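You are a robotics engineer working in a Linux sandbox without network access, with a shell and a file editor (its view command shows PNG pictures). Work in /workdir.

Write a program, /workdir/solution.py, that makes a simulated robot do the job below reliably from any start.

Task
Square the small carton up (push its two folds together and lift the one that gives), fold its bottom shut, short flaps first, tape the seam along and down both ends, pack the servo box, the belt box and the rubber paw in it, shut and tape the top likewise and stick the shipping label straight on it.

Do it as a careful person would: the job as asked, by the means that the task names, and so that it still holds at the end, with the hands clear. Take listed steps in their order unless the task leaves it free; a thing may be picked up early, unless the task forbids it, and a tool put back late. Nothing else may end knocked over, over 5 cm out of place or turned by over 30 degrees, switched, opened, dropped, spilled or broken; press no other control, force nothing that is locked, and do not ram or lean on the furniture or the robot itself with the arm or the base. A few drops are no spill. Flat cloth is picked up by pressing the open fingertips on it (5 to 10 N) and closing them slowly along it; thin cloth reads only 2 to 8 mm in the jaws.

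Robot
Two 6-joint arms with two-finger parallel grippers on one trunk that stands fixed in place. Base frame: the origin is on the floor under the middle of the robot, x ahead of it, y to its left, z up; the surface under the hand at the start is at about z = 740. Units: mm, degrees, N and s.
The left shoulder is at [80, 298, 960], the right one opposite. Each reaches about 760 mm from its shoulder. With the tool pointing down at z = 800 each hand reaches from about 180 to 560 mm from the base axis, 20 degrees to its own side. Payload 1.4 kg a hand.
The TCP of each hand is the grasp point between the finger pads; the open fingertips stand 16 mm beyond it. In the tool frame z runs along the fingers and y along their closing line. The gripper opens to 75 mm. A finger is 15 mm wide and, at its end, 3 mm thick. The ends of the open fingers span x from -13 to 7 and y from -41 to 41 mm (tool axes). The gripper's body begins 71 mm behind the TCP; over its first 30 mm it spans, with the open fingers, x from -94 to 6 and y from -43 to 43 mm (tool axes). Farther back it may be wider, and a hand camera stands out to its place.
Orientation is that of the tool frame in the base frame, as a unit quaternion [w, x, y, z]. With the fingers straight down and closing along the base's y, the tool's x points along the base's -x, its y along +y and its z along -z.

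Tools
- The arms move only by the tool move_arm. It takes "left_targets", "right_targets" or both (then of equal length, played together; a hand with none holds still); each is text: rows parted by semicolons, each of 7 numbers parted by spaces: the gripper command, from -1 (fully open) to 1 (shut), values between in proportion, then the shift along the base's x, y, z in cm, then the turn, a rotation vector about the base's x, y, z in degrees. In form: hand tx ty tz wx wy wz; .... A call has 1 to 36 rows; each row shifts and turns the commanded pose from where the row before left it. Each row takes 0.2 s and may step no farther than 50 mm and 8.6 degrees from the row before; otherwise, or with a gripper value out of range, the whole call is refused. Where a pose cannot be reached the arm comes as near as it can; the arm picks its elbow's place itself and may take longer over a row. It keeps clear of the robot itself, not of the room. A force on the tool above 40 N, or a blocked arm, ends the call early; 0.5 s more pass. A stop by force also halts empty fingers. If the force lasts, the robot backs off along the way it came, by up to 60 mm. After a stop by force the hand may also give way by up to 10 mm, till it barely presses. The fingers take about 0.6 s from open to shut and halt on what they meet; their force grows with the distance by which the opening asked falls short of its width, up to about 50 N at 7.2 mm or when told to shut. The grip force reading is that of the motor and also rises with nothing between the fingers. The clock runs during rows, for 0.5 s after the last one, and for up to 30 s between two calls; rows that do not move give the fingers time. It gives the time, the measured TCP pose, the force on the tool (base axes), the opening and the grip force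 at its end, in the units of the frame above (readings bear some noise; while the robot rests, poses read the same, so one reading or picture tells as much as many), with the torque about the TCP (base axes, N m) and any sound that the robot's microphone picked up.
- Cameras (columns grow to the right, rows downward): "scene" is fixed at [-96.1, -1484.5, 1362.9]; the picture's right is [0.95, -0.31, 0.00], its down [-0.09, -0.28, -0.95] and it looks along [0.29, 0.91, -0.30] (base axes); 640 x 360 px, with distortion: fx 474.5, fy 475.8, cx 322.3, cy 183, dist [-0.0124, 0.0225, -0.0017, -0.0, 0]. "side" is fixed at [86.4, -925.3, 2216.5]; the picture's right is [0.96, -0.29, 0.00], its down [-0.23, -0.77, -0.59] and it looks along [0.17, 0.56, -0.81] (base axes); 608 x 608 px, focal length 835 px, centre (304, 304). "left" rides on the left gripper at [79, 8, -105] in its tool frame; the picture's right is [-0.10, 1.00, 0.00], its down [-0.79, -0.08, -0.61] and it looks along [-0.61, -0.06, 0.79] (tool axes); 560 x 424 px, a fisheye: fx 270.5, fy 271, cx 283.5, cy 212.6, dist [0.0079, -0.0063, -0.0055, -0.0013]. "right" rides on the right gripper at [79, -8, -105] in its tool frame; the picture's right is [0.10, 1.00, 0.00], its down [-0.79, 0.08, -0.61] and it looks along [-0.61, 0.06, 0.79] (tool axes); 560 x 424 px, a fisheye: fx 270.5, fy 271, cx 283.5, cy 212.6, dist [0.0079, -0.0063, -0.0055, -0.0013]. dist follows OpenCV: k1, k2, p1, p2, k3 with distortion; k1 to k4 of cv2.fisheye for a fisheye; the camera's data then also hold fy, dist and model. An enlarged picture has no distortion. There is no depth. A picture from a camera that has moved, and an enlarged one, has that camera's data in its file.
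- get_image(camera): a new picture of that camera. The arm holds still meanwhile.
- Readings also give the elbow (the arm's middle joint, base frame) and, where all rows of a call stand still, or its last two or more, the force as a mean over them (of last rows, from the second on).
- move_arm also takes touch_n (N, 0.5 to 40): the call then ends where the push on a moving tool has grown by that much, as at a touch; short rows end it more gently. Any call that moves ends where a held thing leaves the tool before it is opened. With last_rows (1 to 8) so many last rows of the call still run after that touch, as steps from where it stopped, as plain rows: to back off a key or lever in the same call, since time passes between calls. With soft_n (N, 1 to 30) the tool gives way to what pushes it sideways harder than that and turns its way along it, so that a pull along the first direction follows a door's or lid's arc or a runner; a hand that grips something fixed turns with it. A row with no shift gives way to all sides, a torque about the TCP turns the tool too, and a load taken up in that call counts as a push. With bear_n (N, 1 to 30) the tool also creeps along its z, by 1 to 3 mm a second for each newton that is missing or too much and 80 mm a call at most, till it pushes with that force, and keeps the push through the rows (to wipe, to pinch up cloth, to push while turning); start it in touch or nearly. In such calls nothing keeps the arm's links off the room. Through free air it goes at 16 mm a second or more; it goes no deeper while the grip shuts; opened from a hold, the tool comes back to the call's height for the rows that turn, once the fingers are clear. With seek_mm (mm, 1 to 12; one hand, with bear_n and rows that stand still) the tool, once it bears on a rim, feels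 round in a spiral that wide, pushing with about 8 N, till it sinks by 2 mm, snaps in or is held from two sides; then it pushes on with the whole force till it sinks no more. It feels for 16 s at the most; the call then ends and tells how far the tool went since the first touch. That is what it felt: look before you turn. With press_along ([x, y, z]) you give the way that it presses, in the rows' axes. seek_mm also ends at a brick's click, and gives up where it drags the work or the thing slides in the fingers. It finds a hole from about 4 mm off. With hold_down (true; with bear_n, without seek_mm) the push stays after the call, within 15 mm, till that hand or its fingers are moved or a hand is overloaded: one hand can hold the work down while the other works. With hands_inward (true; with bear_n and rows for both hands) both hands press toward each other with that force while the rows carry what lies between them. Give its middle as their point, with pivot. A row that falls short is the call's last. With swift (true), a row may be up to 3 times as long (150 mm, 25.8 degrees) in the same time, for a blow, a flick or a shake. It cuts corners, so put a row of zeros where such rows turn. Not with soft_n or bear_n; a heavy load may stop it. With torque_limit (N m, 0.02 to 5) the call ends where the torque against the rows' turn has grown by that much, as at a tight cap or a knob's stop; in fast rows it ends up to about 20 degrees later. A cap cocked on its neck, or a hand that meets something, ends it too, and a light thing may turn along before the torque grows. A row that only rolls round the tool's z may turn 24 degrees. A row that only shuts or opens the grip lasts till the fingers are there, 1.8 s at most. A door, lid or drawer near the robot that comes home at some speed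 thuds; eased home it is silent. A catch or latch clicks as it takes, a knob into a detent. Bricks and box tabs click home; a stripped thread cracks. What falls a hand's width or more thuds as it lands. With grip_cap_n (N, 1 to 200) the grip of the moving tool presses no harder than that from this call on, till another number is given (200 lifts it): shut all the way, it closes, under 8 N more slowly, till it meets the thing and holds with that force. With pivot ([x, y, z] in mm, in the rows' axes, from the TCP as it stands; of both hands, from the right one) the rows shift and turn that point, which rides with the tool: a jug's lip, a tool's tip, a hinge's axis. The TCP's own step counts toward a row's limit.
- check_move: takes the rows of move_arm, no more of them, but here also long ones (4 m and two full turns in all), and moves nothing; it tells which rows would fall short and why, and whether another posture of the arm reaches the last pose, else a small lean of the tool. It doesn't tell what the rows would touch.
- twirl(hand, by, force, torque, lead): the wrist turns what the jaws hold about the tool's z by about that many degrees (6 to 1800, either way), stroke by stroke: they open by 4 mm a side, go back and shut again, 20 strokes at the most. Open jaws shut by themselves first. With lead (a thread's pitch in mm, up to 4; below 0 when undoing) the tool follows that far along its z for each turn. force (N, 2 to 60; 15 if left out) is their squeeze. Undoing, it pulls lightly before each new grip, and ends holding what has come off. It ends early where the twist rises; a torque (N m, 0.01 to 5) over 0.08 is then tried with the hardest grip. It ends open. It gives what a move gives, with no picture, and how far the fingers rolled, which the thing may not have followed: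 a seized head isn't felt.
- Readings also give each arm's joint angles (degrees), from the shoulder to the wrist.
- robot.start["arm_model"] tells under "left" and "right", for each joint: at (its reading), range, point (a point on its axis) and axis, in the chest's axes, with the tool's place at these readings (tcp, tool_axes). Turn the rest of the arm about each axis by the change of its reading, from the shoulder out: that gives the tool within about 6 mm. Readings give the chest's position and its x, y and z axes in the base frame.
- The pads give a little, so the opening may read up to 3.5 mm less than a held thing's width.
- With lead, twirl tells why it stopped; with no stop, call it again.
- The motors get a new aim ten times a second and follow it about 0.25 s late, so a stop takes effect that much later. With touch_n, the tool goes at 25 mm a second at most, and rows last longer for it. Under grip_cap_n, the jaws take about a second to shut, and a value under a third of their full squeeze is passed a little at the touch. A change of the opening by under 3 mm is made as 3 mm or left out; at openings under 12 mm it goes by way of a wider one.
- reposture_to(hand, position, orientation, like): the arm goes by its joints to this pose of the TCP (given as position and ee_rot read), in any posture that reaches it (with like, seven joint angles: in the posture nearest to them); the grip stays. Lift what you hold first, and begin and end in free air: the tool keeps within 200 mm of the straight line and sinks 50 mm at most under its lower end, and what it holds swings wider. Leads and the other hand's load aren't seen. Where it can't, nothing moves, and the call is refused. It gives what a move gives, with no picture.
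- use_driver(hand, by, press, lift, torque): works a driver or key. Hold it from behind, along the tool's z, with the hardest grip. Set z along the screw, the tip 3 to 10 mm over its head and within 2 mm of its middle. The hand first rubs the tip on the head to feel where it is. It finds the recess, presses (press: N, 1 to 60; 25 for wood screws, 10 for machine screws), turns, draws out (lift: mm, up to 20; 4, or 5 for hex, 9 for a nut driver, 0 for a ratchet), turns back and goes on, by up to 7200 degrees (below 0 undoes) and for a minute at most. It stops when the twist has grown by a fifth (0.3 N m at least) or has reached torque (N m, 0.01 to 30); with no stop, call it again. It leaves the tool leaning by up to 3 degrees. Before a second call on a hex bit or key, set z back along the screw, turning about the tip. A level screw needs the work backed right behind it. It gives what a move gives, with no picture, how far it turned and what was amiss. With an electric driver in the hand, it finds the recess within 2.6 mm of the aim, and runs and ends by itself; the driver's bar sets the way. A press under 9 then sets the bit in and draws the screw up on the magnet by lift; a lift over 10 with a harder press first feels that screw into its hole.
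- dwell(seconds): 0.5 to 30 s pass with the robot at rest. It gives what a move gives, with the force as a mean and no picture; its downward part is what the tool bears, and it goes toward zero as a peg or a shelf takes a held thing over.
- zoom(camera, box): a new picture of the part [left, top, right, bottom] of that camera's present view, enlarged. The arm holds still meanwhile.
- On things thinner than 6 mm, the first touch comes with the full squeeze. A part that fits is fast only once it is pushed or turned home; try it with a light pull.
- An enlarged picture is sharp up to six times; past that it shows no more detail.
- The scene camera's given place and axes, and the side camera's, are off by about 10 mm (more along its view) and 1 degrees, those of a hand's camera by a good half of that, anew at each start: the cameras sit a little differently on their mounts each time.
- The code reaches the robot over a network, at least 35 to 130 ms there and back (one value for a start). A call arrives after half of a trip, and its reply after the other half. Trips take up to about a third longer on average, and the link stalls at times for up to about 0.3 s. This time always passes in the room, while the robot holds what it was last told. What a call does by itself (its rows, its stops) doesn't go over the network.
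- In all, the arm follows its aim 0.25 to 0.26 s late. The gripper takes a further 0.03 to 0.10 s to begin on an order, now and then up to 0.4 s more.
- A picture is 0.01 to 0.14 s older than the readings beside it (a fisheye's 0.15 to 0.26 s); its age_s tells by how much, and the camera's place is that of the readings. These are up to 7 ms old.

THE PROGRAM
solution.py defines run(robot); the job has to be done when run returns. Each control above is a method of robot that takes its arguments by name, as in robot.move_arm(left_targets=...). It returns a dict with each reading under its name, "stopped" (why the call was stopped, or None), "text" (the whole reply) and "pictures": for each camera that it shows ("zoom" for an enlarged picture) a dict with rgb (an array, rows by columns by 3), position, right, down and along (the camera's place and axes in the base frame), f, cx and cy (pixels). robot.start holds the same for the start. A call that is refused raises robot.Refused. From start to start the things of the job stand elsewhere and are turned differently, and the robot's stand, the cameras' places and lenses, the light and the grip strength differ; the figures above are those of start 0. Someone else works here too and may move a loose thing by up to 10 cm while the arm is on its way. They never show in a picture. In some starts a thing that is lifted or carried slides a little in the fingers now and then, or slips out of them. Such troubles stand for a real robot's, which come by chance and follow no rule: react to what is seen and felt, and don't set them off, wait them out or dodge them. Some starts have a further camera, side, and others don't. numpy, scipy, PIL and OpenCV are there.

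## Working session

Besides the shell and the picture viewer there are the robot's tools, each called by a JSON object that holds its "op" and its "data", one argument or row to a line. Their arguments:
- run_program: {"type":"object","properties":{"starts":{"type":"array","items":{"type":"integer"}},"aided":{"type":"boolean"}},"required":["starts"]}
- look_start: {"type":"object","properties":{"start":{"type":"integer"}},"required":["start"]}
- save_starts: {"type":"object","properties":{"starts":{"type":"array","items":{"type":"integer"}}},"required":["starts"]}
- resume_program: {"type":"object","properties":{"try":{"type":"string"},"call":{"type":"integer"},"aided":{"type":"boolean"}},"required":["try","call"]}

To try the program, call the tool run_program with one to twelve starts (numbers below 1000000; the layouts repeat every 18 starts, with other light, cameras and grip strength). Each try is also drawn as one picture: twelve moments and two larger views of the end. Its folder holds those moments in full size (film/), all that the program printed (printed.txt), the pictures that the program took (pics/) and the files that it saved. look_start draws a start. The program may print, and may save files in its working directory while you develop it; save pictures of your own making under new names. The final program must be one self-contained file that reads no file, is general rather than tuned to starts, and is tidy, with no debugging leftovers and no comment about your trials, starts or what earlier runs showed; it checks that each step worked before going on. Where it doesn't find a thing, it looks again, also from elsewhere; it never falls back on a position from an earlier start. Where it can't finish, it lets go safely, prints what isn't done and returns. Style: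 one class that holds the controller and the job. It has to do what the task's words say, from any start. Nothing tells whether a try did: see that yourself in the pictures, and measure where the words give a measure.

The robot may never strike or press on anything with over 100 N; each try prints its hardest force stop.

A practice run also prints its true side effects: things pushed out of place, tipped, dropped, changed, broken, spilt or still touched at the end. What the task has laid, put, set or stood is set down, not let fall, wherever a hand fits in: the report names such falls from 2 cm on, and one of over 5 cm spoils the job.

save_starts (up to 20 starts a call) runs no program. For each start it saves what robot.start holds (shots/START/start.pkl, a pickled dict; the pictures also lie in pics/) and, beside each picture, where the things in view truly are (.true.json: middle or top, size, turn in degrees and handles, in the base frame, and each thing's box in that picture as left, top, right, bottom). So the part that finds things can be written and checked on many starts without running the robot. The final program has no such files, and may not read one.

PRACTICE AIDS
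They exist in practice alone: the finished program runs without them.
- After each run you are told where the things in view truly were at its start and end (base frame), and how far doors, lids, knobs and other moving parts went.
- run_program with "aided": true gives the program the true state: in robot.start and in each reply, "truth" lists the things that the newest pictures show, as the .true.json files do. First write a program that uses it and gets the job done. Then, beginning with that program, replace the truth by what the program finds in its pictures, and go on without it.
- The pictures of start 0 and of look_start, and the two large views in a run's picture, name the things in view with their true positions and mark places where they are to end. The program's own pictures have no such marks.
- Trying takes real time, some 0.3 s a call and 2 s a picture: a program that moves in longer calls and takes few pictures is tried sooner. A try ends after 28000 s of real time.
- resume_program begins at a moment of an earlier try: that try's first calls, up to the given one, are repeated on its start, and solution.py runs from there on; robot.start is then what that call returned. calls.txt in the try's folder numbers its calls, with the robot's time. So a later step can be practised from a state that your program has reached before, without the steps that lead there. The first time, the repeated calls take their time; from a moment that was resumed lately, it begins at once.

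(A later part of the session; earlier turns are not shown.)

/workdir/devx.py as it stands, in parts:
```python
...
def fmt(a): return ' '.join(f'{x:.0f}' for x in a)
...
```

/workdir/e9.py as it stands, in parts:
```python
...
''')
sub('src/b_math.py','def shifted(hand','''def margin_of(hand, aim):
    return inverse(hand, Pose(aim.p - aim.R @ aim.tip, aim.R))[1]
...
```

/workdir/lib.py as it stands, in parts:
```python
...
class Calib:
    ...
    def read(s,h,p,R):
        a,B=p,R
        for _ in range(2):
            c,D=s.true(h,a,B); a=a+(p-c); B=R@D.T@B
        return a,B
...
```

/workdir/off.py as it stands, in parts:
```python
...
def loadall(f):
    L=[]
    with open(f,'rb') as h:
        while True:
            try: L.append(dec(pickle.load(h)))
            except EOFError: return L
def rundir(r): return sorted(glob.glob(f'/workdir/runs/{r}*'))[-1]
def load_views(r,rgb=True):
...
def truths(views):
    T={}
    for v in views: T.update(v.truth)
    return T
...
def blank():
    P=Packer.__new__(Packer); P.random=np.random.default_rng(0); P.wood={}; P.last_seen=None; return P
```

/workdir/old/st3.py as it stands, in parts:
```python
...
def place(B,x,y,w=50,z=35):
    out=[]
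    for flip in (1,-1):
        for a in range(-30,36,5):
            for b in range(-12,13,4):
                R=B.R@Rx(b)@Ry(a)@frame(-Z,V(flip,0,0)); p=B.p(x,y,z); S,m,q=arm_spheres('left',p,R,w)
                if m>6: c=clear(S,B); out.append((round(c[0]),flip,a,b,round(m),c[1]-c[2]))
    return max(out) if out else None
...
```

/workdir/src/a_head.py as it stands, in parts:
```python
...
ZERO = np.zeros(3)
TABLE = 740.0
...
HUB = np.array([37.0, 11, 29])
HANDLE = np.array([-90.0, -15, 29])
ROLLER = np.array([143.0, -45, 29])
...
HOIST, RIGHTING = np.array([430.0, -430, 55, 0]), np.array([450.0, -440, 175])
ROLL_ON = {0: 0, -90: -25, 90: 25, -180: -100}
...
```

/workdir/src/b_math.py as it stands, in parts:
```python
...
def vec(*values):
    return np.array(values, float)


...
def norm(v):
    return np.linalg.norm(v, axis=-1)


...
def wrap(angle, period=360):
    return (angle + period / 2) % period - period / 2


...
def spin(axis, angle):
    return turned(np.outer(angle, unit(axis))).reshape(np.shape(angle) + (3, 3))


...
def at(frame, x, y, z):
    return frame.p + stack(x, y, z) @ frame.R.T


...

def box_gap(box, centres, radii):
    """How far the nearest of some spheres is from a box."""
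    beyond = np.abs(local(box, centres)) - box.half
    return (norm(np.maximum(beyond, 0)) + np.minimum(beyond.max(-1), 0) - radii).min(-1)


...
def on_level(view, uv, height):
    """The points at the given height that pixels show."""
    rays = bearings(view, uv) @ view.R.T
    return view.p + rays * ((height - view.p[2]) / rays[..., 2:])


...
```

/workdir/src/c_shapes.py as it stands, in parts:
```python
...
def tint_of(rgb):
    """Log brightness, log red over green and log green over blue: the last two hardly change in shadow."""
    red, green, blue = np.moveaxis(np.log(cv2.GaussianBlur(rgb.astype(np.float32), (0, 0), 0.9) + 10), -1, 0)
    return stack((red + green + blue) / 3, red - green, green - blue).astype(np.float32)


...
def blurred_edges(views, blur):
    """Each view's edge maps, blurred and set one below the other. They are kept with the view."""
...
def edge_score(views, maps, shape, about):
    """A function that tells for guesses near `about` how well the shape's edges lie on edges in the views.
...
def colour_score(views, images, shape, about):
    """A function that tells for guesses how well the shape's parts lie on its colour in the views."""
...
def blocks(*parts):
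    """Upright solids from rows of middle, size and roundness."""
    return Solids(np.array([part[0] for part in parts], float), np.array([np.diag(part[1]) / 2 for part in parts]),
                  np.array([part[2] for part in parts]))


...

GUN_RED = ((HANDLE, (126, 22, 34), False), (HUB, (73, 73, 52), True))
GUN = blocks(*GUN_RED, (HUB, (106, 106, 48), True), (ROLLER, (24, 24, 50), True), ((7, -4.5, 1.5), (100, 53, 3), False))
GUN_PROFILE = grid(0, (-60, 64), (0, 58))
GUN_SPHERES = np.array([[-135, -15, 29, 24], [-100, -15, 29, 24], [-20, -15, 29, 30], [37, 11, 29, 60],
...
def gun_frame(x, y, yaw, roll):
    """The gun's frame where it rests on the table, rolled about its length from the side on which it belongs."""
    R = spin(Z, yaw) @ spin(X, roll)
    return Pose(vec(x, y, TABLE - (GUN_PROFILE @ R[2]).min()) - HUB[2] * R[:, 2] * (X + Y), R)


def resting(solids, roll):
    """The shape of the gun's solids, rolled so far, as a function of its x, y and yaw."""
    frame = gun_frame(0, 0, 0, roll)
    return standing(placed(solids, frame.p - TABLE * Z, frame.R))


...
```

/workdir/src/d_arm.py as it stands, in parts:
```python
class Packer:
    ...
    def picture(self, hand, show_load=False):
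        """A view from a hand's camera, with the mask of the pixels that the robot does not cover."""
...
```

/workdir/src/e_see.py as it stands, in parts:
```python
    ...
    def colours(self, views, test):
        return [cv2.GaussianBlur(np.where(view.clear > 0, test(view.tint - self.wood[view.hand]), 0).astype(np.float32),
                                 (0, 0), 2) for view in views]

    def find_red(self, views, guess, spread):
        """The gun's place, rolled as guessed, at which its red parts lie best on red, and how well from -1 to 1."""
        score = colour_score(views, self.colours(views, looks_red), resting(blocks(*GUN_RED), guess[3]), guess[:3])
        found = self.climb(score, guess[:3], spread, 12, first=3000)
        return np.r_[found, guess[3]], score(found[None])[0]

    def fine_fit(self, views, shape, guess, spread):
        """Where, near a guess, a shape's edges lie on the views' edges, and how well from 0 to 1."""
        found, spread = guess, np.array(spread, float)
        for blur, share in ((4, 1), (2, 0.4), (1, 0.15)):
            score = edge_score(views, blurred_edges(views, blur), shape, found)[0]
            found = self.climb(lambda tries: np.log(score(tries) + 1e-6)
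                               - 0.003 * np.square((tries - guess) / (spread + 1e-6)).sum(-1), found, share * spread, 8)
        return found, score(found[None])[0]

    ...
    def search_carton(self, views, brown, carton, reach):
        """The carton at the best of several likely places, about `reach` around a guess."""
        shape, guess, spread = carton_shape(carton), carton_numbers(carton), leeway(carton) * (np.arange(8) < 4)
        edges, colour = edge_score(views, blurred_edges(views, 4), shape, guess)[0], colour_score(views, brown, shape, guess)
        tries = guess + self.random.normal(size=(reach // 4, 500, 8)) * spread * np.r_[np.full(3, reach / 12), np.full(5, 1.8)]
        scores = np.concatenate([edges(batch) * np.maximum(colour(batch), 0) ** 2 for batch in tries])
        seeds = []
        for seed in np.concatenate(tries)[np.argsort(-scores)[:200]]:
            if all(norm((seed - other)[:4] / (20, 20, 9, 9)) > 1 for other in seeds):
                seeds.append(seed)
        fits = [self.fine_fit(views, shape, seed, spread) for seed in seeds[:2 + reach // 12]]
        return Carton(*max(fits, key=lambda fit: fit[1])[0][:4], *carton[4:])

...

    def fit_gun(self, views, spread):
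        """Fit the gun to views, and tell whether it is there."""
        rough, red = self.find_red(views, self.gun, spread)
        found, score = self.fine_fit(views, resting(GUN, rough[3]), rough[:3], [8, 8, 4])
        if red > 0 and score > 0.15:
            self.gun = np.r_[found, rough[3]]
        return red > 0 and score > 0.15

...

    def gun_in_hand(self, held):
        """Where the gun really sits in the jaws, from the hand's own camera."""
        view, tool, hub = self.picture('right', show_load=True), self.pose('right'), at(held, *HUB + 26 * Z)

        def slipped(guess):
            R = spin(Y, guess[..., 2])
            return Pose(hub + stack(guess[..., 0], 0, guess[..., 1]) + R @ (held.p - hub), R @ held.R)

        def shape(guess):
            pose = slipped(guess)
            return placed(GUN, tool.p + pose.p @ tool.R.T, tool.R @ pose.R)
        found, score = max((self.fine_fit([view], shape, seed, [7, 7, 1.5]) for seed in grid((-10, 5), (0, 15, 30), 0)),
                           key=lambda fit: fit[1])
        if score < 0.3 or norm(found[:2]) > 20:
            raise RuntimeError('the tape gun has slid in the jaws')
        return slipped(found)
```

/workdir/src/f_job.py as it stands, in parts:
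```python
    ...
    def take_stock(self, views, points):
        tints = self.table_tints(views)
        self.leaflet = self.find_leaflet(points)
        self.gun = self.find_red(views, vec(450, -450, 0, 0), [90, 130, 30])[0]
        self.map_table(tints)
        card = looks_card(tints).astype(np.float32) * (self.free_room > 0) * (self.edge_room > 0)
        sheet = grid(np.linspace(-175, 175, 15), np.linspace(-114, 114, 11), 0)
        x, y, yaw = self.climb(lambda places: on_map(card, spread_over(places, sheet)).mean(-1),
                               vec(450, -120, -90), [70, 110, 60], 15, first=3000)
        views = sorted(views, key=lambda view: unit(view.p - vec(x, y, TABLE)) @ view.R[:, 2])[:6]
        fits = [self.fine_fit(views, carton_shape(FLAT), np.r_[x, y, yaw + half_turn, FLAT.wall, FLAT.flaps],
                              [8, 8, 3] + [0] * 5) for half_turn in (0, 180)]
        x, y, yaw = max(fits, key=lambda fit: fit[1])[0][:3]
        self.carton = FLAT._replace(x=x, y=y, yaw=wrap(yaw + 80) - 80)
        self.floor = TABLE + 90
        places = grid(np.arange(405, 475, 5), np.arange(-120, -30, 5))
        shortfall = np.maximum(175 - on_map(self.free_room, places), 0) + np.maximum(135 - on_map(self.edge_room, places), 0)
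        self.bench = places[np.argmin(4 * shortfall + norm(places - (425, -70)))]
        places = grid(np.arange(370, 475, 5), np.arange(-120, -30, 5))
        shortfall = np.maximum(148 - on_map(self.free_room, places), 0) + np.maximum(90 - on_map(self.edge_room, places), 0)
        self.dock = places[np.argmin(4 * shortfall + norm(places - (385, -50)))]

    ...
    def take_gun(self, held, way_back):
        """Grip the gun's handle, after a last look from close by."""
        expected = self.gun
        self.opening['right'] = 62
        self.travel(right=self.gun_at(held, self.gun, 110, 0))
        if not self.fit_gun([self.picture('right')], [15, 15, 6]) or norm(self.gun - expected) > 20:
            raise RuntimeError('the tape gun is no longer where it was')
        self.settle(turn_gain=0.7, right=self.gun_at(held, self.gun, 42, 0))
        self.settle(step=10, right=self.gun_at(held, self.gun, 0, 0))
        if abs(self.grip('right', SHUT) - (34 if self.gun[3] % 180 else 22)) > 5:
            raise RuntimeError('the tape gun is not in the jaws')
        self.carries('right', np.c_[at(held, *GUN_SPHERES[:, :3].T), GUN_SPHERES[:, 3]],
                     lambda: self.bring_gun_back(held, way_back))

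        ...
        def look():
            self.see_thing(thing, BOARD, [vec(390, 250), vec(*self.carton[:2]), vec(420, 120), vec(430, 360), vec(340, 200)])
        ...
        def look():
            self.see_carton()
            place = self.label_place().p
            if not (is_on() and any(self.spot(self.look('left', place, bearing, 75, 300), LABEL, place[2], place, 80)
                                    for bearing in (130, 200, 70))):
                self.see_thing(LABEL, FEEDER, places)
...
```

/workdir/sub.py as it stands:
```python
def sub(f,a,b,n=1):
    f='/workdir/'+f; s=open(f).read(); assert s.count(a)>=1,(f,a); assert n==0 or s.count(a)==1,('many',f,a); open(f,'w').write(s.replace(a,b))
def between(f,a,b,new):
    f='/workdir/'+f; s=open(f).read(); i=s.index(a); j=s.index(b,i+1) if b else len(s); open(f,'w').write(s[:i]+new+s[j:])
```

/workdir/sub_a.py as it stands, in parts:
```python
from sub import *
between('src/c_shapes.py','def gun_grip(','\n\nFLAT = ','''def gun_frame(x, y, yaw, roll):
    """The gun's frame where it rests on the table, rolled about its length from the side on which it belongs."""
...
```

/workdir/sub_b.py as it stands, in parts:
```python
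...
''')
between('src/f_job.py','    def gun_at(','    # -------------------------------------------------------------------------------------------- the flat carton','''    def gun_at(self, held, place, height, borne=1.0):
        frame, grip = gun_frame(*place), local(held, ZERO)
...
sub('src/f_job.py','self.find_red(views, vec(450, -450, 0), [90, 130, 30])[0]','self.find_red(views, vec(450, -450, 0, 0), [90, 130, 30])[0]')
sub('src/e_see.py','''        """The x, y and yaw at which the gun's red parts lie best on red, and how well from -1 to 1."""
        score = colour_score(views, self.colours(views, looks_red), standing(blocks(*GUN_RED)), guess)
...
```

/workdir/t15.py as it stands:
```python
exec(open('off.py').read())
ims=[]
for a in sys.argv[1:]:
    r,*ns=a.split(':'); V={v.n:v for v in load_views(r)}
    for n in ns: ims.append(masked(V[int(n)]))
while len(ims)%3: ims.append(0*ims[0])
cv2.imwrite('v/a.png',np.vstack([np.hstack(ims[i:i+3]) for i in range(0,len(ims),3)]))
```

```bash
cd /workdir && python3 - <<'E'
from sub import *
between('src/e_see.py','    def find_red(','    def fine_fit(','')
between('src/e_see.py','    def fit_gun(','    def gun_in_hand(','''    def redness(self, views, roll):
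        """A function that tells for rows of x, y and yaw how well the gun's handle lies on red, from -1 to 1."""
        return colour_score(views, self.colours(views, looks_red), resting(GUN_HANDLE, roll), ZERO)

    def gun_guesses(self, views, roll):
        """Places at which the gun, rolled so far, would have its handle on something red."""
        handle = at(gun_frame(0, 0, 0, roll), *HANDLE)
        points = np.vstack([on_level(view, np.argwhere(red > 0.5)[:, ::-1], handle[2])
                            for view, red in zip(views, self.colours(views, looks_red))] + [HOIST[:3]])
        yaws = self.random.uniform(-180, 180, 4000)
        points = self.random.choice(points[norm(points[:, :2] - (450, -330)) < 480], len(yaws))
        tries = np.c_[(points - spin(Z, yaws) @ handle)[:, :2], yaws]
        tries = tries[np.argsort(-self.redness(views, roll)(tries))[:150]]
        return [np.r_[guess, roll] for guess in distinct(tries, (15, 15, 10))[:8]]

    def fit_gun(self, views, guesses):
        """Fit the gun to views from the best of some guesses, and tell whether it is there."""
        best = 0.2
        for *guess, roll in guesses:
            found, score = self.fine_fit(views, resting(GUN, roll), vec(*guess), [10, 10, 4])
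            if score > best and self.redness(views, roll)(found[None])[0] > 0.2:
                best, self.gun = score, np.r_[found, roll]
        return best > 0.2

    def search_gun(self, views):
        return self.fit_gun(views, [self.gun, *[guess for roll in ROLL_ON for guess in self.gun_guesses(views, roll)]])

    def see_gun(self):
        """Look for the gun where it should be, and else all over the table. If it has moved, look twice."""
        for y in (None, -480, -250, -20):
            if y is None or self.search_gun([self.look('right', vec(470, y, TABLE), 180, 70, 420)]):
                views = []
                for bearing in (180, 110, -110):
                    expected = self.gun
                    views.append(self.look('right', at(gun_frame(*self.gun), 0, 0, 30), bearing, 72, 330))
                    if not self.search_gun(views):
                        break
                    if norm(wrap((self.gun - expected) / (1, 1, 1, 1))) < 30:
                        return
        raise RuntimeError('the tape gun is not to be seen')

''')
sub('src/e_see.py','''        seeds = []
        for seed in np.concatenate(tries)[np.argsort(-scores)[:200]]:
            if all(norm((seed - other)[:4] / (20, 20, 9, 9)) > 1 for other in seeds):
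                seeds.append(seed)
''','''        seeds = distinct(np.concatenate(tries)[np.argsort(-scores)[:200]], (20, 20, 9, 9))
''')
sub('src/b_math.py','def box_gap(','''def distinct(rows, scale):
    """The rows whose first numbers differ by more than the scale from those of all rows that were kept before."""
    kept = []
    for row in rows:
        if all(norm((row - other)[:len(scale)] / scale) > 1 for other in kept):
            kept.append(row)
    return kept


def box_gap(''')
between('src/c_shapes.py','GUN_RED = ','GUN_PROFILE','''GUN = blocks((HANDLE, (126, 22, 34), False), (HUB, (73, 73, 52), True), (HUB, (106, 106, 48), True),
             (ROLLER, (24, 24, 50), True), ((7, -4.5, 1.5), (100, 53, 3), False))
GUN_HANDLE = blocks((HANDLE - 8 * X, (140, 16, 20), False))
''')
sub('src/f_job.py',"self.gun = self.find_red(views, vec(450, -450, 0, 0), [90, 130, 30])[0]","self.gun = self.gun_guesses(views, 0)[0]")
sub('src/f_job.py',"self.fit_gun([self.picture('right')], [15, 15, 6])","self.fit_gun([self.picture('right')], [self.gun])")
E
grep -n -A8 "^def on_level" src/b_math.py; cat > t25.py <<'E'
exec(open('off.py').read())
def best_by_roll(B,V):
    out=[]
    for roll in ROLL_ON:
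        L=[]
        for g in B.gun_guesses(V,roll):
            f,s=B.fine_fit(V,resting(GUN,roll),g[:3],[10,10,4]); L.append((s*(B.redness(V,roll)(f[None])[0]>0.2),roll,f))
        out.append(max(L,key=lambda l:l[0]))
    return sorted(out,key=lambda l:-l[0])
for a in sys.argv[1:]:
    r,ns=a.split(':'); B=blank(); B.wood=loadall(rundir(r)+'/state_1.pk')[0]['wood']; A=load_views(r,rgb=False)
    for group in ns.split('/'):
        V=[v for v in A if v.n in list(map(int,group.split(',')))]
        for v in V:
            if not hasattr(v,'rgb'): v.rgb=cv2.imread(v.file)[:,:,::-1].copy(); v.clear=cv2.imdecode(v.clear,0); v.tint=tint_of(v.rgb)
        t=truths(V).get('red tape gun'); t0=time.process_time()
        print(r,group,t and (fmt(t['centre'][:2]),t['yaw'],t['tilt']),' | '.join(f'{l[1]}: {l[0]:.2f} {fmt(l[2]) if i<2 else ""}' for i,l in enumerate(best_by_roll(B,V))),'%.1fs'%(time.process_time()-t0),flush=True)
E
python3 t25.py 073_start32:284/286/290/292/294/290,292 073_start33:351/357/359/361/357,359 072_start29:320/322/324/326/329/330/334/326,330 072_start22:786/788/790/794 073_start25:311/313/317/319/321 2>&1 | cut -c1-170
```

```text
232:def on_level(view, uv, height):
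233-    """The points at the given height that pixels show."""
234-    rays = bearings(view, uv) @ view.R.T
235-    return view.p + rays * ((height - view.p[2]) / rays[..., 2:])
236-
237-
238-def sample(image, uv):
239-    """An image's values at any array of pixel places; zero outside it."""
240-    flat = uv.reshape(-1, 2).astype(np.float32)
073_start32 284 ('503 -550', 124.0, 176) -180: 0.19 558 -702 -49 | 0: 0.00 402 -555 138 | -90: 0.00  | 90: 0.00  1.6s
073_start32 286 ('503 -550', 124.0, 176) 0: 0.00 437 -324 64 | -90: 0.00 388 -350 114 | 90: 0.00  | -180: 0.00  0.6s
073_start32 290 ('503 -550', 124.0, 176) 0: 0.00 610 -709 -49 | -90: 0.00 456 -539 124 | 90: 0.00  | -180: 0.00  2.0s
073_start32 292 ('503 -550', 124.0, 176) -180: 0.26 486 -545 127 | 0: 0.00 622 -697 -43 | -90: 0.00  | 90: 0.00  2.2s
073_start32 294 ('503 -550', 124.0, 176) -180: 0.26 483 -550 123 | 0: 0.17 594 -706 -54 | -90: 0.00  | 90: 0.00  2.2s
073_start32 290,292 ('503 -550', 124.0, 176) -180: 0.20 484 -548 125 | 0: 0.00 479 -540 113 | -90: 0.00  | 90: 0.00  3.5s
073_start33 351 ('456 -503', -132.0, 176) -180: 0.33 624 -353 48 | 90: 0.32 603 -353 49 | 0: 0.31  | -90: 0.31  1.8s
073_start33 357 ('456 -503', -132.0, 176) 0: 0.00 448 -443 46 | -90: 0.00 456 -490 -139 | 90: 0.00  | -180: 0.00  1.8s
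073_start33 359 ('456 -503', -132.0, 176) -180: 0.37 454 -499 -130 | 0: 0.23 579 -350 50 | 90: 0.23  | -90: 0.00  1.5s
073_start33 361 ('456 -503', -132.0, 176) -180: 0.23 458 -500 -131 | 0: 0.14 501 -498 -131 | -90: 0.00  | 90: 0.00  1.4s
073_start33 357,359 ('456 -503', -132.0, 176) -180: 0.32 454 -500 -130 | 0: 0.19 579 -350 50 | 90: 0.18  | -90: 0.00  2.6s
072_start29 320 None 0: 0.00 483 -315 53 | -90: 0.00 492 -496 -93 | 90: 0.00  | -180: 0.00  2.3s
072_start29 322 None -90: 0.37 590 -344 151 | 90: 0.27 597 -346 156 | 0: 0.24  | -180: 0.24  1.7s
072_start29 324 None -90: 0.36 564 -330 150 | 90: 0.34 616 -359 150 | 0: 0.18  | -180: 0.00  1.6s
072_start29 326 ('609 -334', 151.0, 90) -90: 0.38 589 -348 149 | 90: 0.30 583 -341 152 | -180: 0.24  | 0: 0.20  1.9s
072_start29 329 None 0: 0.22 791 -477 -31 | -90: 0.20 590 -340 153 | -180: 0.19  | 90: 0.00  1.6s
072_start29 330 None -90: 0.35 570 -334 150 | 90: 0.33 610 -350 151 | -180: 0.31  | 0: 0.23  2.4s
072_start29 334 ('609 -334', 151.0, 90) -90: 0.35 579 -342 150 | 90: 0.31 584 -343 152 | -180: 0.25  | 0: 0.20  2.7s
072_start29 326,330 ('609 -334', 151.0, 90) -90: 0.34 590 -346 150 | 90: 0.29 598 -349 153 | -180: 0.28  | 0: 0.18  4.3s
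numpy/_core/fromnumeric.py:3860: RuntimeWarning: Mean of empty slice.
  return _methods._mean(a, axis=axis, dtype=dtype,
numpy/_core/_methods.py:144: RuntimeWarning: invalid value encountered in s
  ret = ret.dtype.type(ret / rcount)
Traceback (most recent call last):
  File "/workdir/t25.py", line 17, in <module>
    print(r,group,t and (fmt(t['centre'][:2]),t['yaw'],t['tilt']),' | '.join(f'{l[1]}: {l[0]:.2f} {fmt(l[2]) if i<2 else ""}' for i,l in enumerate(best_by_roll(B,V))),'%.
                                                                                                                                                   ~~~~~~~~~~~~^^^^^
  File "/workdir/t25.py", line 7, in best_by_roll
    f,s=B.fine_fit(V,resting(GUN,roll),g[:3],[10,10,4]); L.append((s*(B.redness(V,roll)(f[None])[0]>0.2),roll,f))
                                                                      ~~~~~~~~~~~~~~~~~~~~~~~~~~^^^
IndexError: invalid index to scalar variable.
```

```bash
cd /workdir && python3 - <<'E'
from sub import *
sub('src/c_shapes.py','blocks((HANDLE - 8 * X, (140, 16, 20), False))','blocks((HANDLE - 10 * X, (120, 12, 12), False))')
between('src/e_see.py','    def fit_gun(','    def search_gun(','''    def gun_evidence(self, views, guess):
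        """How much speaks for the gun near a guess, and its place."""
        shape = resting(GUN, guess[3])
        found, score = self.fine_fit(views, shape, guess[:3], [10, 10, 4])
        count = edge_score(views, blurred_edges(views, 1), shape, found)[1]
        return count * (score - 0.12) * (self.redness(views, guess[3])(found[None])[0] > 0), np.r_[found, guess[3]]

    def fit_gun(self, views, guesses):
        """Fit the gun to views from the best of some guesses, and tell whether it is there."""
        evidence, found = max((self.gun_evidence(views, guess) for guess in guesses), key=lambda fit: fit[0])
        if evidence > 5:
            self.gun = found
        return evidence > 5

''')
sub('src/e_see.py',"""                            for view, red in zip(views, self.colours(views, looks_red))] + [HOIST[:3]])
        yaws = self.random.uniform(-180, 180, 4000)
        points = self.random.choice(points[norm(points[:, :2] - (450, -330)) < 480], len(yaws))
""","""                            for view, red in zip(views, self.colours(views, looks_red))])
        yaws = self.random.uniform(-180, 180, 4000)
        points = self.random.choice([HOIST[:3], *points[norm(points[:, :2] - (450, -350)) < 450]], len(yaws))
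""")
s=open('t25.py').read(); i=s.index('            f,s=B.fine_fit'); j=s.index('\n',i)
open('t25.py','w').write(s[:i]+'            e,f=B.gun_evidence(V,g); L.append((e,roll,f[:3]))'+s[j:].replace(':.2f}',':.0f}'))
E
sed -n '/^def sample/,/^def feat/p' src/b_math.py; (python3 t25.py 073_start32:271/284/286/290/292/294/298/290,292 073_start33:351/357/359/361/365/357,359 072_start29:320/322/324/326/329/330/334/326,330 > /tmp/a.txt 2>&1 &);  python3 t25.py 073_start25:311/313/317/319/321/324/338 072_start18:42/50/60/289/344/740/755 2>&1 | cut -c1-170; sleep 25; cut -c1-170 /tmp/a.txt
```

```text
def sample(image, uv):
    """An image's values at any array of pixel places; zero outside it."""
    flat = uv.reshape(-1, 2).astype(np.float32)
    padded = np.pad(flat, ((0, -len(flat) % 512), (0, 0))).reshape(-1, 512, 2)
    values = cv2.remap(image, padded, None, cv2.INTER_LINEAR)
    return values.reshape(-1, *image.shape[2:])[:len(flat)].reshape(uv.shape[:-1] + image.shape[2:])


def feature_tracks(views):
073_start25 311 ('539 -364', 70.0, 0) 0: 10 559 -517 -89 | 90: 10 544 -234 75 | -180: 9  | -90: 0  1.9s
073_start25 313 None 0: -0 389 -507 -162 | -90: -0 388 -488 -143 | 90: -0  | -180: -0  0.7s
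073_start25 317 ('539 -364', 70.0, 0) -180: 6 518 -532 -95 | -90: 6 561 -426 -81 | 0: 6  | 90: 2  1.7s
073_start25 319 ('539 -364', 70.0, 0) 0: 50 544 -355 72 | -180: 14 485 -536 -108 | 90: 10  | -90: 9  1.6s
Traceback (most recent call last):
  File "/workdir/t25.py", line 17, in <module>
    print(r,group,t and (fmt(t['centre'][:2]),t['yaw'],t['tilt']),' | '.join(f'{l[1]}: {l[0]:.0f} {fmt(l[2]) if i<2 else ""}' for i,l in enumerate(best_by_roll(B,V))),'%.
                                                                                                                                                   ~~~~~~~~~~~~^^^^^
  File "/workdir/t25.py", line 6, in best_by_roll
    for g in B.gun_guesses(V,roll):
             ~~~~~~~~~~~~~^^^^^^^^
  File "src", line 1200, in gun_guesses
ValueError: need at least one array to concatenate
073_start32 271 ('371 -564', 24.0, 0) 0: 35 353 -561 25 | -180: 17 192 -634 -156 | 90: 4  | -90: 2  2.0s
073_start32 284 ('503 -550', 124.0, 176) -180: 17 479 -546 121 | 0: 11 581 -712 -58 | -90: 8  | 90: 8  2.4s
073_start32 286 ('503 -550', 124.0, 176) 0: -0 407 -297 106 | -90: -0 321 -435 153 | 90: -0  | -180: -0  1.4s
073_start32 290 ('503 -550', 124.0, 176) -180: 19 482 -549 123 | 90: 13 465 -555 129 | 0: 9  | -90: 0  2.2s
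073_start32 292 ('503 -550', 124.0, 176) -180: 20 486 -545 127 | 90: 9 580 -721 -57 | 0: 4  | -90: 2  2.3s
073_start32 294 ('503 -550', 124.0, 176) -180: 19 483 -550 123 | 0: 7 594 -706 -53 | 90: 5  | -90: 0  1.9s
073_start32 298 ('503 -550', 124.0, 176) 0: 8 616 -715 -51 | -180: 7 485 -541 125 | -90: 0  | 90: 0  1.4s
073_start32 290,292 ('503 -550', 124.0, 176) -180: 24 484 -548 125 | 90: 13 582 -720 -57 | 0: 7  | -90: -0  2.8s
073_start33 351 ('456 -503', -132.0, 176) -180: 24 457 -496 -129 | -90: 7 465 -501 -128 | 0: 7  | 90: 6  1.4s
073_start33 357 ('456 -503', -132.0, 176) -180: 25 452 -502 -131 | 0: 4 583 -352 49 | -90: 4  | 90: 3  1.6s
073_start33 359 ('456 -503', -132.0, 176) -180: 29 454 -499 -130 | 0: 17 452 -491 -151 | -90: 8  | 90: 8  1.6s
073_start33 361 ('456 -503', -132.0, 176) -180: 12 458 -500 -131 | 0: 8 596 -343 49 | -90: 0  | 90: 0  1.7s
073_start33 365 ('456 -503', -132.0, 176) -180: 11 456 -501 -132 | 0: 4 606 -346 46 | -90: 0  | 90: 0  1.5s
073_start33 357,359 ('456 -503', -132.0, 176) -180: 50 454 -500 -130 | 0: 24 451 -492 -149 | -90: 12  | 90: 8  2.8s
072_start29 320 None 0: -0 483 -315 53 | -90: -0 492 -496 -93 | 90: -0  | -180: -0  1.8s
```

```bash
cd /workdir && cut -c1-170 /tmp/a.txt | tail -9; python3 t15.py 073_start25:311:317:319 073_start32:290:298 073_start33:361 && python3 -c "
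import cv2; im=cv2.imread('v/a.png'); cv2.imwrite('v/a.png',cv2.resize(im,None,fx=.75,fy=.75,interpolation=cv2.INTER_AREA))"
```

```text
073_start33 361 ('456 -503', -132.0, 176) -180: 12 458 -500 -131 | 0: 8 596 -343 49 | -90: 0  | 90: 0  1.7s
073_start33 365 ('456 -503', -132.0, 176) -180: 11 456 -501 -132 | 0: 4 606 -346 46 | -90: 0  | 90: 0  1.5s
073_start33 357,359 ('456 -503', -132.0, 176) -180: 50 454 -500 -130 | 0: 24 451 -492 -149 | -90: 12  | 90: 8  2.8s
072_start29 320 None 0: -0 483 -315 53 | -90: -0 492 -496 -93 | 90: -0  | -180: -0  1.8s
072_start29 322 None -90: 38 590 -344 151 | 90: 20 597 -346 156 | -180: 19  | 0: 16  2.0s
072_start29 324 None -90: 15 564 -330 149 | -180: 12 641 -366 155 | 90: 8  | 0: 6  1.7s
072_start29 326 ('609 -334', 151.0, 90) -90: 42 589 -348 149 | 90: 27 583 -341 152 | -180: 21  | 0: 12  1.8s
072_start29 329 None -90: 11 590 -339 153 | 0: 9 599 -443 166 | -180: 9  | 90: 8  1.7s
072_start29 330 None -90: 27 570 -334 150 | 90: 26 611 -350 151 | -180: 25  | 0: 13  1.9s
```

View /workdir/v/a.png

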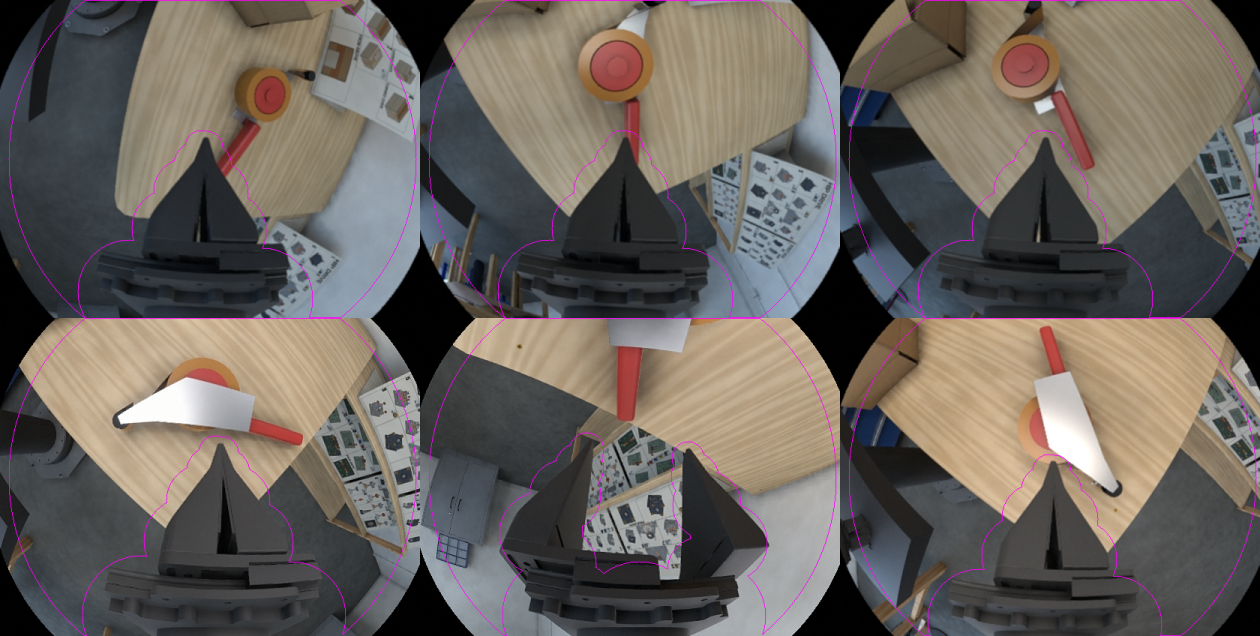

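```bash
cd /workdir && wc -l src/*.py && cat src/e_see.py
```

```text
    87 src/a_head.py
   299 src/b_math.py
   322 src/c_shapes.py
   295 src/d_arm.py
   251 src/e_see.py
   758 src/f_job.py
  2012 total
    def climb(self, score, guess, spread, rounds, first=100):
        """Search around a guess for the numbers with the best score, narrowing in on the best of each round."""
        scatter = np.diag(np.square(spread))
        for size in [first] + [100] * (rounds - 1):
            tries = self.random.multivariate_normal(guess, scatter, size, check_valid='ignore')
            best = tries[np.argsort(-score(tries))[:12]]
            if size > 100:
                guess, scatter = best[0], scatter * (30 / size) ** (2 / 3)
                continue
            scatter = 0.55 * scatter + 0.45 * (best - guess).T @ (best - guess) / len(best)
            guess = best.mean(0)
        return guess

    def colours(self, views, test):
        return [cv2.GaussianBlur(np.where(view.clear > 0, test(view.tint - self.wood[view.hand]), 0).astype(np.float32),
                                 (0, 0), 2) for view in views]

    def fine_fit(self, views, shape, guess, spread):
        """Where, near a guess, a shape's edges lie on the views' edges, and how well from 0 to 1."""
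        found, spread = guess, np.array(spread, float)
        for blur, share in ((4, 1), (2, 0.4), (1, 0.15)):
            score = edge_score(views, blurred_edges(views, blur), shape, found)[0]
            found = self.climb(lambda tries: np.log(score(tries) + 1e-6)
                               - 0.003 * np.square((tries - guess) / (spread + 1e-6)).sum(-1), found, share * spread, 8)
        return found, score(found[None])[0]

    def table_tints(self, views):
        """Learn the table's tint in each camera, and return the table top as all views agree on it."""
        cells = stack(MAP_X[:, None], MAP_Y, TABLE)
        layers = []
        for hand in HANDS:
            seen = []
            for view in (view for view in views if view.hand == hand):
                uv = project(view, cells)
                steep = (sample(view.clear, uv) == 255) & (unit(view.p - cells)[..., 2] > 0.4)
                seen.append(np.ma.array(sample(view.tint, uv), mask=np.repeat(~steep[..., None], 3, -1)))
            tints = np.ma.median(np.ma.array(seen), 0)[:, :, 1:].compressed().reshape(-1, 2)
            warm = tints[tints.sum(1) > np.percentile(tints.sum(1), 40)]
            self.wood[hand] = np.r_[0, np.median(warm, 0)]
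            for _ in range(8):
                self.wood[hand][1:] = tints[norm(tints - self.wood[hand][1:]) < 0.05].mean(0)
            layers += [layer - self.wood[hand] for layer in seen]
        return np.ma.median(np.ma.array(layers), 0).filled(-1)

    def map_table(self, tints):
        """From the table's tints, map how far each place is from its near and right edges and from what stands on it."""
        cells = stack(MAP_X[:, None], MAP_Y, TABLE)
        bare = (norm(tints[..., 1:]) < 0.09) | (looks_card(tints) > 0) & (tints[..., 1] > -0.5)

        def inside(corner, points):
            return local(on_table(*corner), points)[..., :2].min(-1)

        def cover(corners):
            return np.array([(np.clip(inside(corner, cells[::2, ::2]), -5, 5) * (bare[::2, ::2] - 0.4)).sum() for corner in corners])
        self.edge_room = inside(self.climb(cover, vec(270, -650, 0), [60, 80, 4], 10), cells).astype(np.float32)
        gun = cdist(cells.reshape(-1, 3), at(gun_frame(*self.gun), *GUN_SPHERES[:, :2].T, 0)) < GUN_SPHERES[:, 3] + 45
        things = (self.edge_room > 15) & ~bare & ~gun.any(1).reshape(bare.shape)
        things = cv2.morphologyEx(things.astype(np.uint8), cv2.MORPH_OPEN, np.ones((3, 3)))
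        self.free_room = distances(1 - things) - distances(things)

    def find_leaflet(self, points):
        """The leaflet that leans behind the work, as a box: the plane on which most of the raised features lie."""
        points = points[(points[:, 2] > TABLE + 35) & (points[:, 2] < TABLE + 280) & (np.abs(points[:, 0] - 750) < 250)]
        turns = grid(np.arange(-40, 41), np.arange(25, 48))
        normals = mix(-heading(turns[:, 0]), Z, turns[:, 1])
        depths = np.sort(normals @ points.T, axis=1)
        counts = np.array([np.searchsorted(row, row + 6) - np.arange(len(row)) for row in depths])
        best, first = np.unravel_index(counts.argmax(), counts.shape)
        R = axes(normals[best], Y)
        on_it = (points @ R)[np.abs(points @ normals[best] - depths[best, first] - 3) < 4]
        low, high = np.percentile(on_it[:, 0], (3, 97))
        return Box(R @ vec((low + high) / 2, np.median(on_it[:, 1]), np.median(on_it[:, 2]) - 50), R,
                   vec((high - low) / 2 + 70, 230, 50))

    def scan_flaps(self, views, shape, numbers, expected):
        """Try each flap at every angle. A flap that the views say little about stays as expected."""
        maps = blurred_edges(views, 1.5)

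        def evidence(guess):
            score, count = edge_score(views, maps, shape, guess)
            return count * (score(guess[None])[0] - 0.13) - np.minimum(np.abs(guess[4:] - expected) / 6, 3).sum()
        for flap in LONG + SHORT:
            angles = np.arange(-70 if flap in LONG else -25, 111, 5)
            tries = np.tile(numbers, (1 + len(angles), 1))
            tries[1:, 4 + flap] = angles
            numbers = max(tries, key=evidence)
        return numbers

    def fit_parts(self, views, carton):
        """The carton as it fits best near a guess, and its score, which is low if any one view disagrees."""
        shape, guess = carton_shape(carton), carton_numbers(carton)
        for _ in range(3):
            found, score = self.fine_fit(views, shape, guess, leeway(carton))
            guess = found if carton.lying or carton.taped else self.scan_flaps(views, shape, found, carton.flaps)
            if np.abs(guess - found).max() < 8:
                break
        each = [edge_score([view], blurred_edges([view], 1), shape, found) for view in views]
        return (Carton(*found[:4], found[4:], *carton[5:]),
                min([score] + [1.5 * own(found[None])[0] for own, count in each if count > 60]))

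    def search_carton(self, views, brown, carton, reach):
        """The carton at the best of several likely places, about `reach` around a guess."""
        shape, guess, spread = carton_shape(carton), carton_numbers(carton), leeway(carton) * (np.arange(8) < 4)
        edges, colour = edge_score(views, blurred_edges(views, 4), shape, guess)[0], colour_score(views, brown, shape, guess)
        tries = guess + self.random.normal(size=(reach // 4, 500, 8)) * spread * np.r_[np.full(3, reach / 12), np.full(5, 1.8)]
        scores = np.concatenate([edges(batch) * np.maximum(colour(batch), 0) ** 2 for batch in tries])
        seeds = distinct(np.concatenate(tries)[np.argsort(-scores)[:200]], (20, 20, 9, 9))
        fits = [self.fine_fit(views, shape, seed, spread) for seed in seeds[:2 + reach // 12]]
        return Carton(*max(fits, key=lambda fit: fit[1])[0][:4], *carton[4:])

    def fit_carton(self, views, search=True):
        """Fit the carton to views: as expected, around that, far around, and as last seen. Returns the score."""
        brown = self.colours(views, looks_brown)
        for view, image in zip(views, brown):
            view.edges = {0: np.array(edge_maps(view)) * cv2.dilate(np.float32(image > 0), np.ones((7, 7)))}
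        found, score = self.fit_parts(views, self.carton)
        for guess, reach, enough in ((self.carton, 20, 0.33), (self.carton, 60, 0.25), (self.last_seen or self.carton, 60, 0.23)):
            if search and score < enough:
                other = self.search_carton(views, brown, guess, reach)
                if norm((carton_numbers(other) - carton_numbers(found))[:4]) > 5:
                    other, other_score = self.fit_parts(views, other)
                    found, score = (other, other_score) if other_score > (1 + reach / 500) * score else (found, score)
        if score > SURE:
            self.carton = self.last_seen = found
        return score

    def see_carton(self):
        """Look at the carton with the free hands, and from other sides if that leaves doubt. Returns the views."""
        box, hands = carton_box(self.carton), [hand for hand in HANDS if not self.busy[hand]]
        for swing, distance in ((0, 380), (30, 420), (-25, 440), (10, 400)):
            for hand in hands:
                self.face(hand, at(box, 0, 0, 0.4 * box.half[2]), SIDE[hand] * (swing - 132), 55, distance)
            views = [self.picture(hand) for hand in hands]
            if self.fit_carton(views) > SURE:
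                return views
        raise RuntimeError('the carton is not to be seen')

    def see_tape(self):
        """Look whether tape runs along the seam of the shut carton and down both of its end walls."""
        self.carton = self.carton._replace(flaps=np.full(4, 90.0), taped=True)
        views = self.see_carton()
        frame, top = square_frame(self.carton), top_of(self.carton)

        def shown(runs):
            return np.array([tape_shown(view, self.carton, runs) for view in views])
        if not self.carton.taped or (shown(np.linspace(-100, 100, 9)).max(0) > 0).sum() < 7:
            self.carton = self.carton._replace(taped=False)
            self.fit_carton(views)
        self.sealed = self.carton.taped
        for hand, bearings in (('left', (180, 205)), ('right', (-50, -35))):
            runs = SIDE[hand] * (LENGTH / 2 + CARD + vec(15, 30))
            for bearing in bearings:
                if self.sealed and shown(runs).max(0).min() < 1:
                    wall = at(frame, SIDE[hand] * LENGTH / 2, 0, top - 20)
                    views.append(self.look(hand, wall, yaw_of(frame) + bearing, 40, 260))
            self.sealed = self.sealed and shown(runs).max(0).min() > 0

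    def spot(self, view, thing, base, near, within):
        """Note where a view shows a thing that lies at this height near a point, and tell whether it does."""
        length, width, height = thing.size
        best = 1.2
        for size in [thing.size] + [(length, height, width)] * (thing.corners is block_corners and height > 0):
            fits = blobs_like(view, thing, size, base, view.tint - self.wood[view.hand])
            quality = np.maximum(1 - fits[:, 3] / 3.5, 0) * (norm(fits[:, :2] - near[:2]) < within)
            votes = ((cdist(fits[:, :2], fits[:, :2]) < 8) @ quality + quality) * (1 if size == thing.size else 0.7)
            if votes.max() > best:
                best, (x, y, yaw, _) = votes.max(), fits[votes.argmax()]
                self.sights[thing.name] = Sight(vec(x, y, base), spin(Z, yaw), size)
        return best > 1.2

    def see_thing(self, thing, base, places):
        """Look for a thing where it should be, and then at the given places."""
        known = [self.sights[thing.name].p] if thing.name in self.sights else []
        for number, place in enumerate(2 * known + places):
            place = np.r_[place[:2], base]
            if self.spot(self.look('left', place, 150 + 70 * (number % 2), 80, 350), thing, base, place, 200):
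                return
        raise RuntimeError(f'the {thing.name} is not to be seen')

    def label_on_feeder(self, near):
        """The label's frame as the left camera sees it from close by, or None if it does not lie there."""
        view = self.picture('left')
        (x, y, _, height), score = self.fine_fit([view], standing(LABEL_SHEET),
                                                 np.r_[near.p[:2], yaw_of(near), near.p[2] - TABLE], [7, 7, 1, 7])
        frame = Pose(vec(x, y, TABLE + height), near.R)
        on_it, beside = (np.median(sample(view.tint, project(view, at(frame, *grid((0, 15, 30, 45), across, 0).T)))[:, 0])
                         for across in ((-25, 0, 25), (46, 52)))
        return frame if score > 0.35 and on_it > beside + 0.4 else None

    def redness(self, views, roll):
        """A function that tells for rows of x, y and yaw how well the gun's handle lies on red, from -1 to 1."""
        return colour_score(views, self.colours(views, looks_red), resting(GUN_HANDLE, roll), ZERO)

    def gun_guesses(self, views, roll):
        """Places at which the gun, rolled so far, would have its handle on something red."""
        handle = at(gun_frame(0, 0, 0, roll), *HANDLE)
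        points = np.vstack([on_level(view, np.argwhere(red > 0.5)[:, ::-1], handle[2])
                            for view, red in zip(views, self.colours(views, looks_red))])
        yaws = self.random.uniform(-180, 180, 4000)
        points = self.random.choice([HOIST[:3], *points[norm(points[:, :2] - (450, -350)) < 450]], len(yaws))
        tries = np.c_[(points - spin(Z, yaws) @ handle)[:, :2], yaws]
        tries = tries[np.argsort(-self.redness(views, roll)(tries))[:150]]
        return [np.r_[guess, roll] for guess in distinct(tries, (15, 15, 10))[:8]]

    def gun_evidence(self, views, guess):
        """How much speaks for the gun near a guess, and its place."""
        shape = resting(GUN, guess[3])
        found, score = self.fine_fit(views, shape, guess[:3], [10, 10, 4])
        count = edge_score(views, blurred_edges(views, 1), shape, found)[1]
        return count * (score - 0.12) * (self.redness(views, guess[3])(found[None])[0] > 0), np.r_[found, guess[3]]

    def fit_gun(self, views, guesses):
        """Fit the gun to views from the best of some guesses, and tell whether it is there."""
        evidence, found = max((self.gun_evidence(views, guess) for guess in guesses), key=lambda fit: fit[0])
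        if evidence > 5:
            self.gun = found
        return evidence > 5

    def search_gun(self, views):
        return self.fit_gun(views, [self.gun, *[guess for roll in ROLL_ON for guess in self.gun_guesses(views, roll)]])

    def see_gun(self):
        """Look for the gun where it should be, and else all over the table. If it has moved, look twice."""
        for y in (None, -480, -250, -20):
            if y is None or self.search_gun([self.look('right', vec(470, y, TABLE), 180, 70, 420)]):
                views = []
                for bearing in (180, 110, -110):
                    expected = self.gun
                    views.append(self.look('right', at(gun_frame(*self.gun), 0, 0, 30), bearing, 72, 330))
                    if not self.search_gun(views):
                        break
                    if norm(wrap((self.gun - expected) / (1, 1, 1, 1))) < 30:
                        return
        raise RuntimeError('the tape gun is not to be seen')

    def gun_in_hand(self, held):
        """Where the gun really sits in the jaws, from the hand's own camera."""
        view, tool, hub = self.picture('right', show_load=True), self.pose('right'), at(held, *HUB + 26 * Z)

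        def slipped(guess):
            R = spin(Y, guess[..., 2])
            return Pose(hub + stack(guess[..., 0], 0, guess[..., 1]) + R @ (held.p - hub), R @ held.R)

        def shape(guess):
            pose = slipped(guess)
            return placed(GUN, tool.p + pose.p @ tool.R.T, tool.R @ pose.R)
        found, score = max((self.fine_fit([view], shape, seed, [7, 7, 1.5]) for seed in grid((-10, 5), (0, 15, 30), 0)),
                           key=lambda fit: fit[1])
        if score < 0.3 or norm(found[:2]) > 20:
            raise RuntimeError('the tape gun has slid in the jaws')
        return slipped(found)
```

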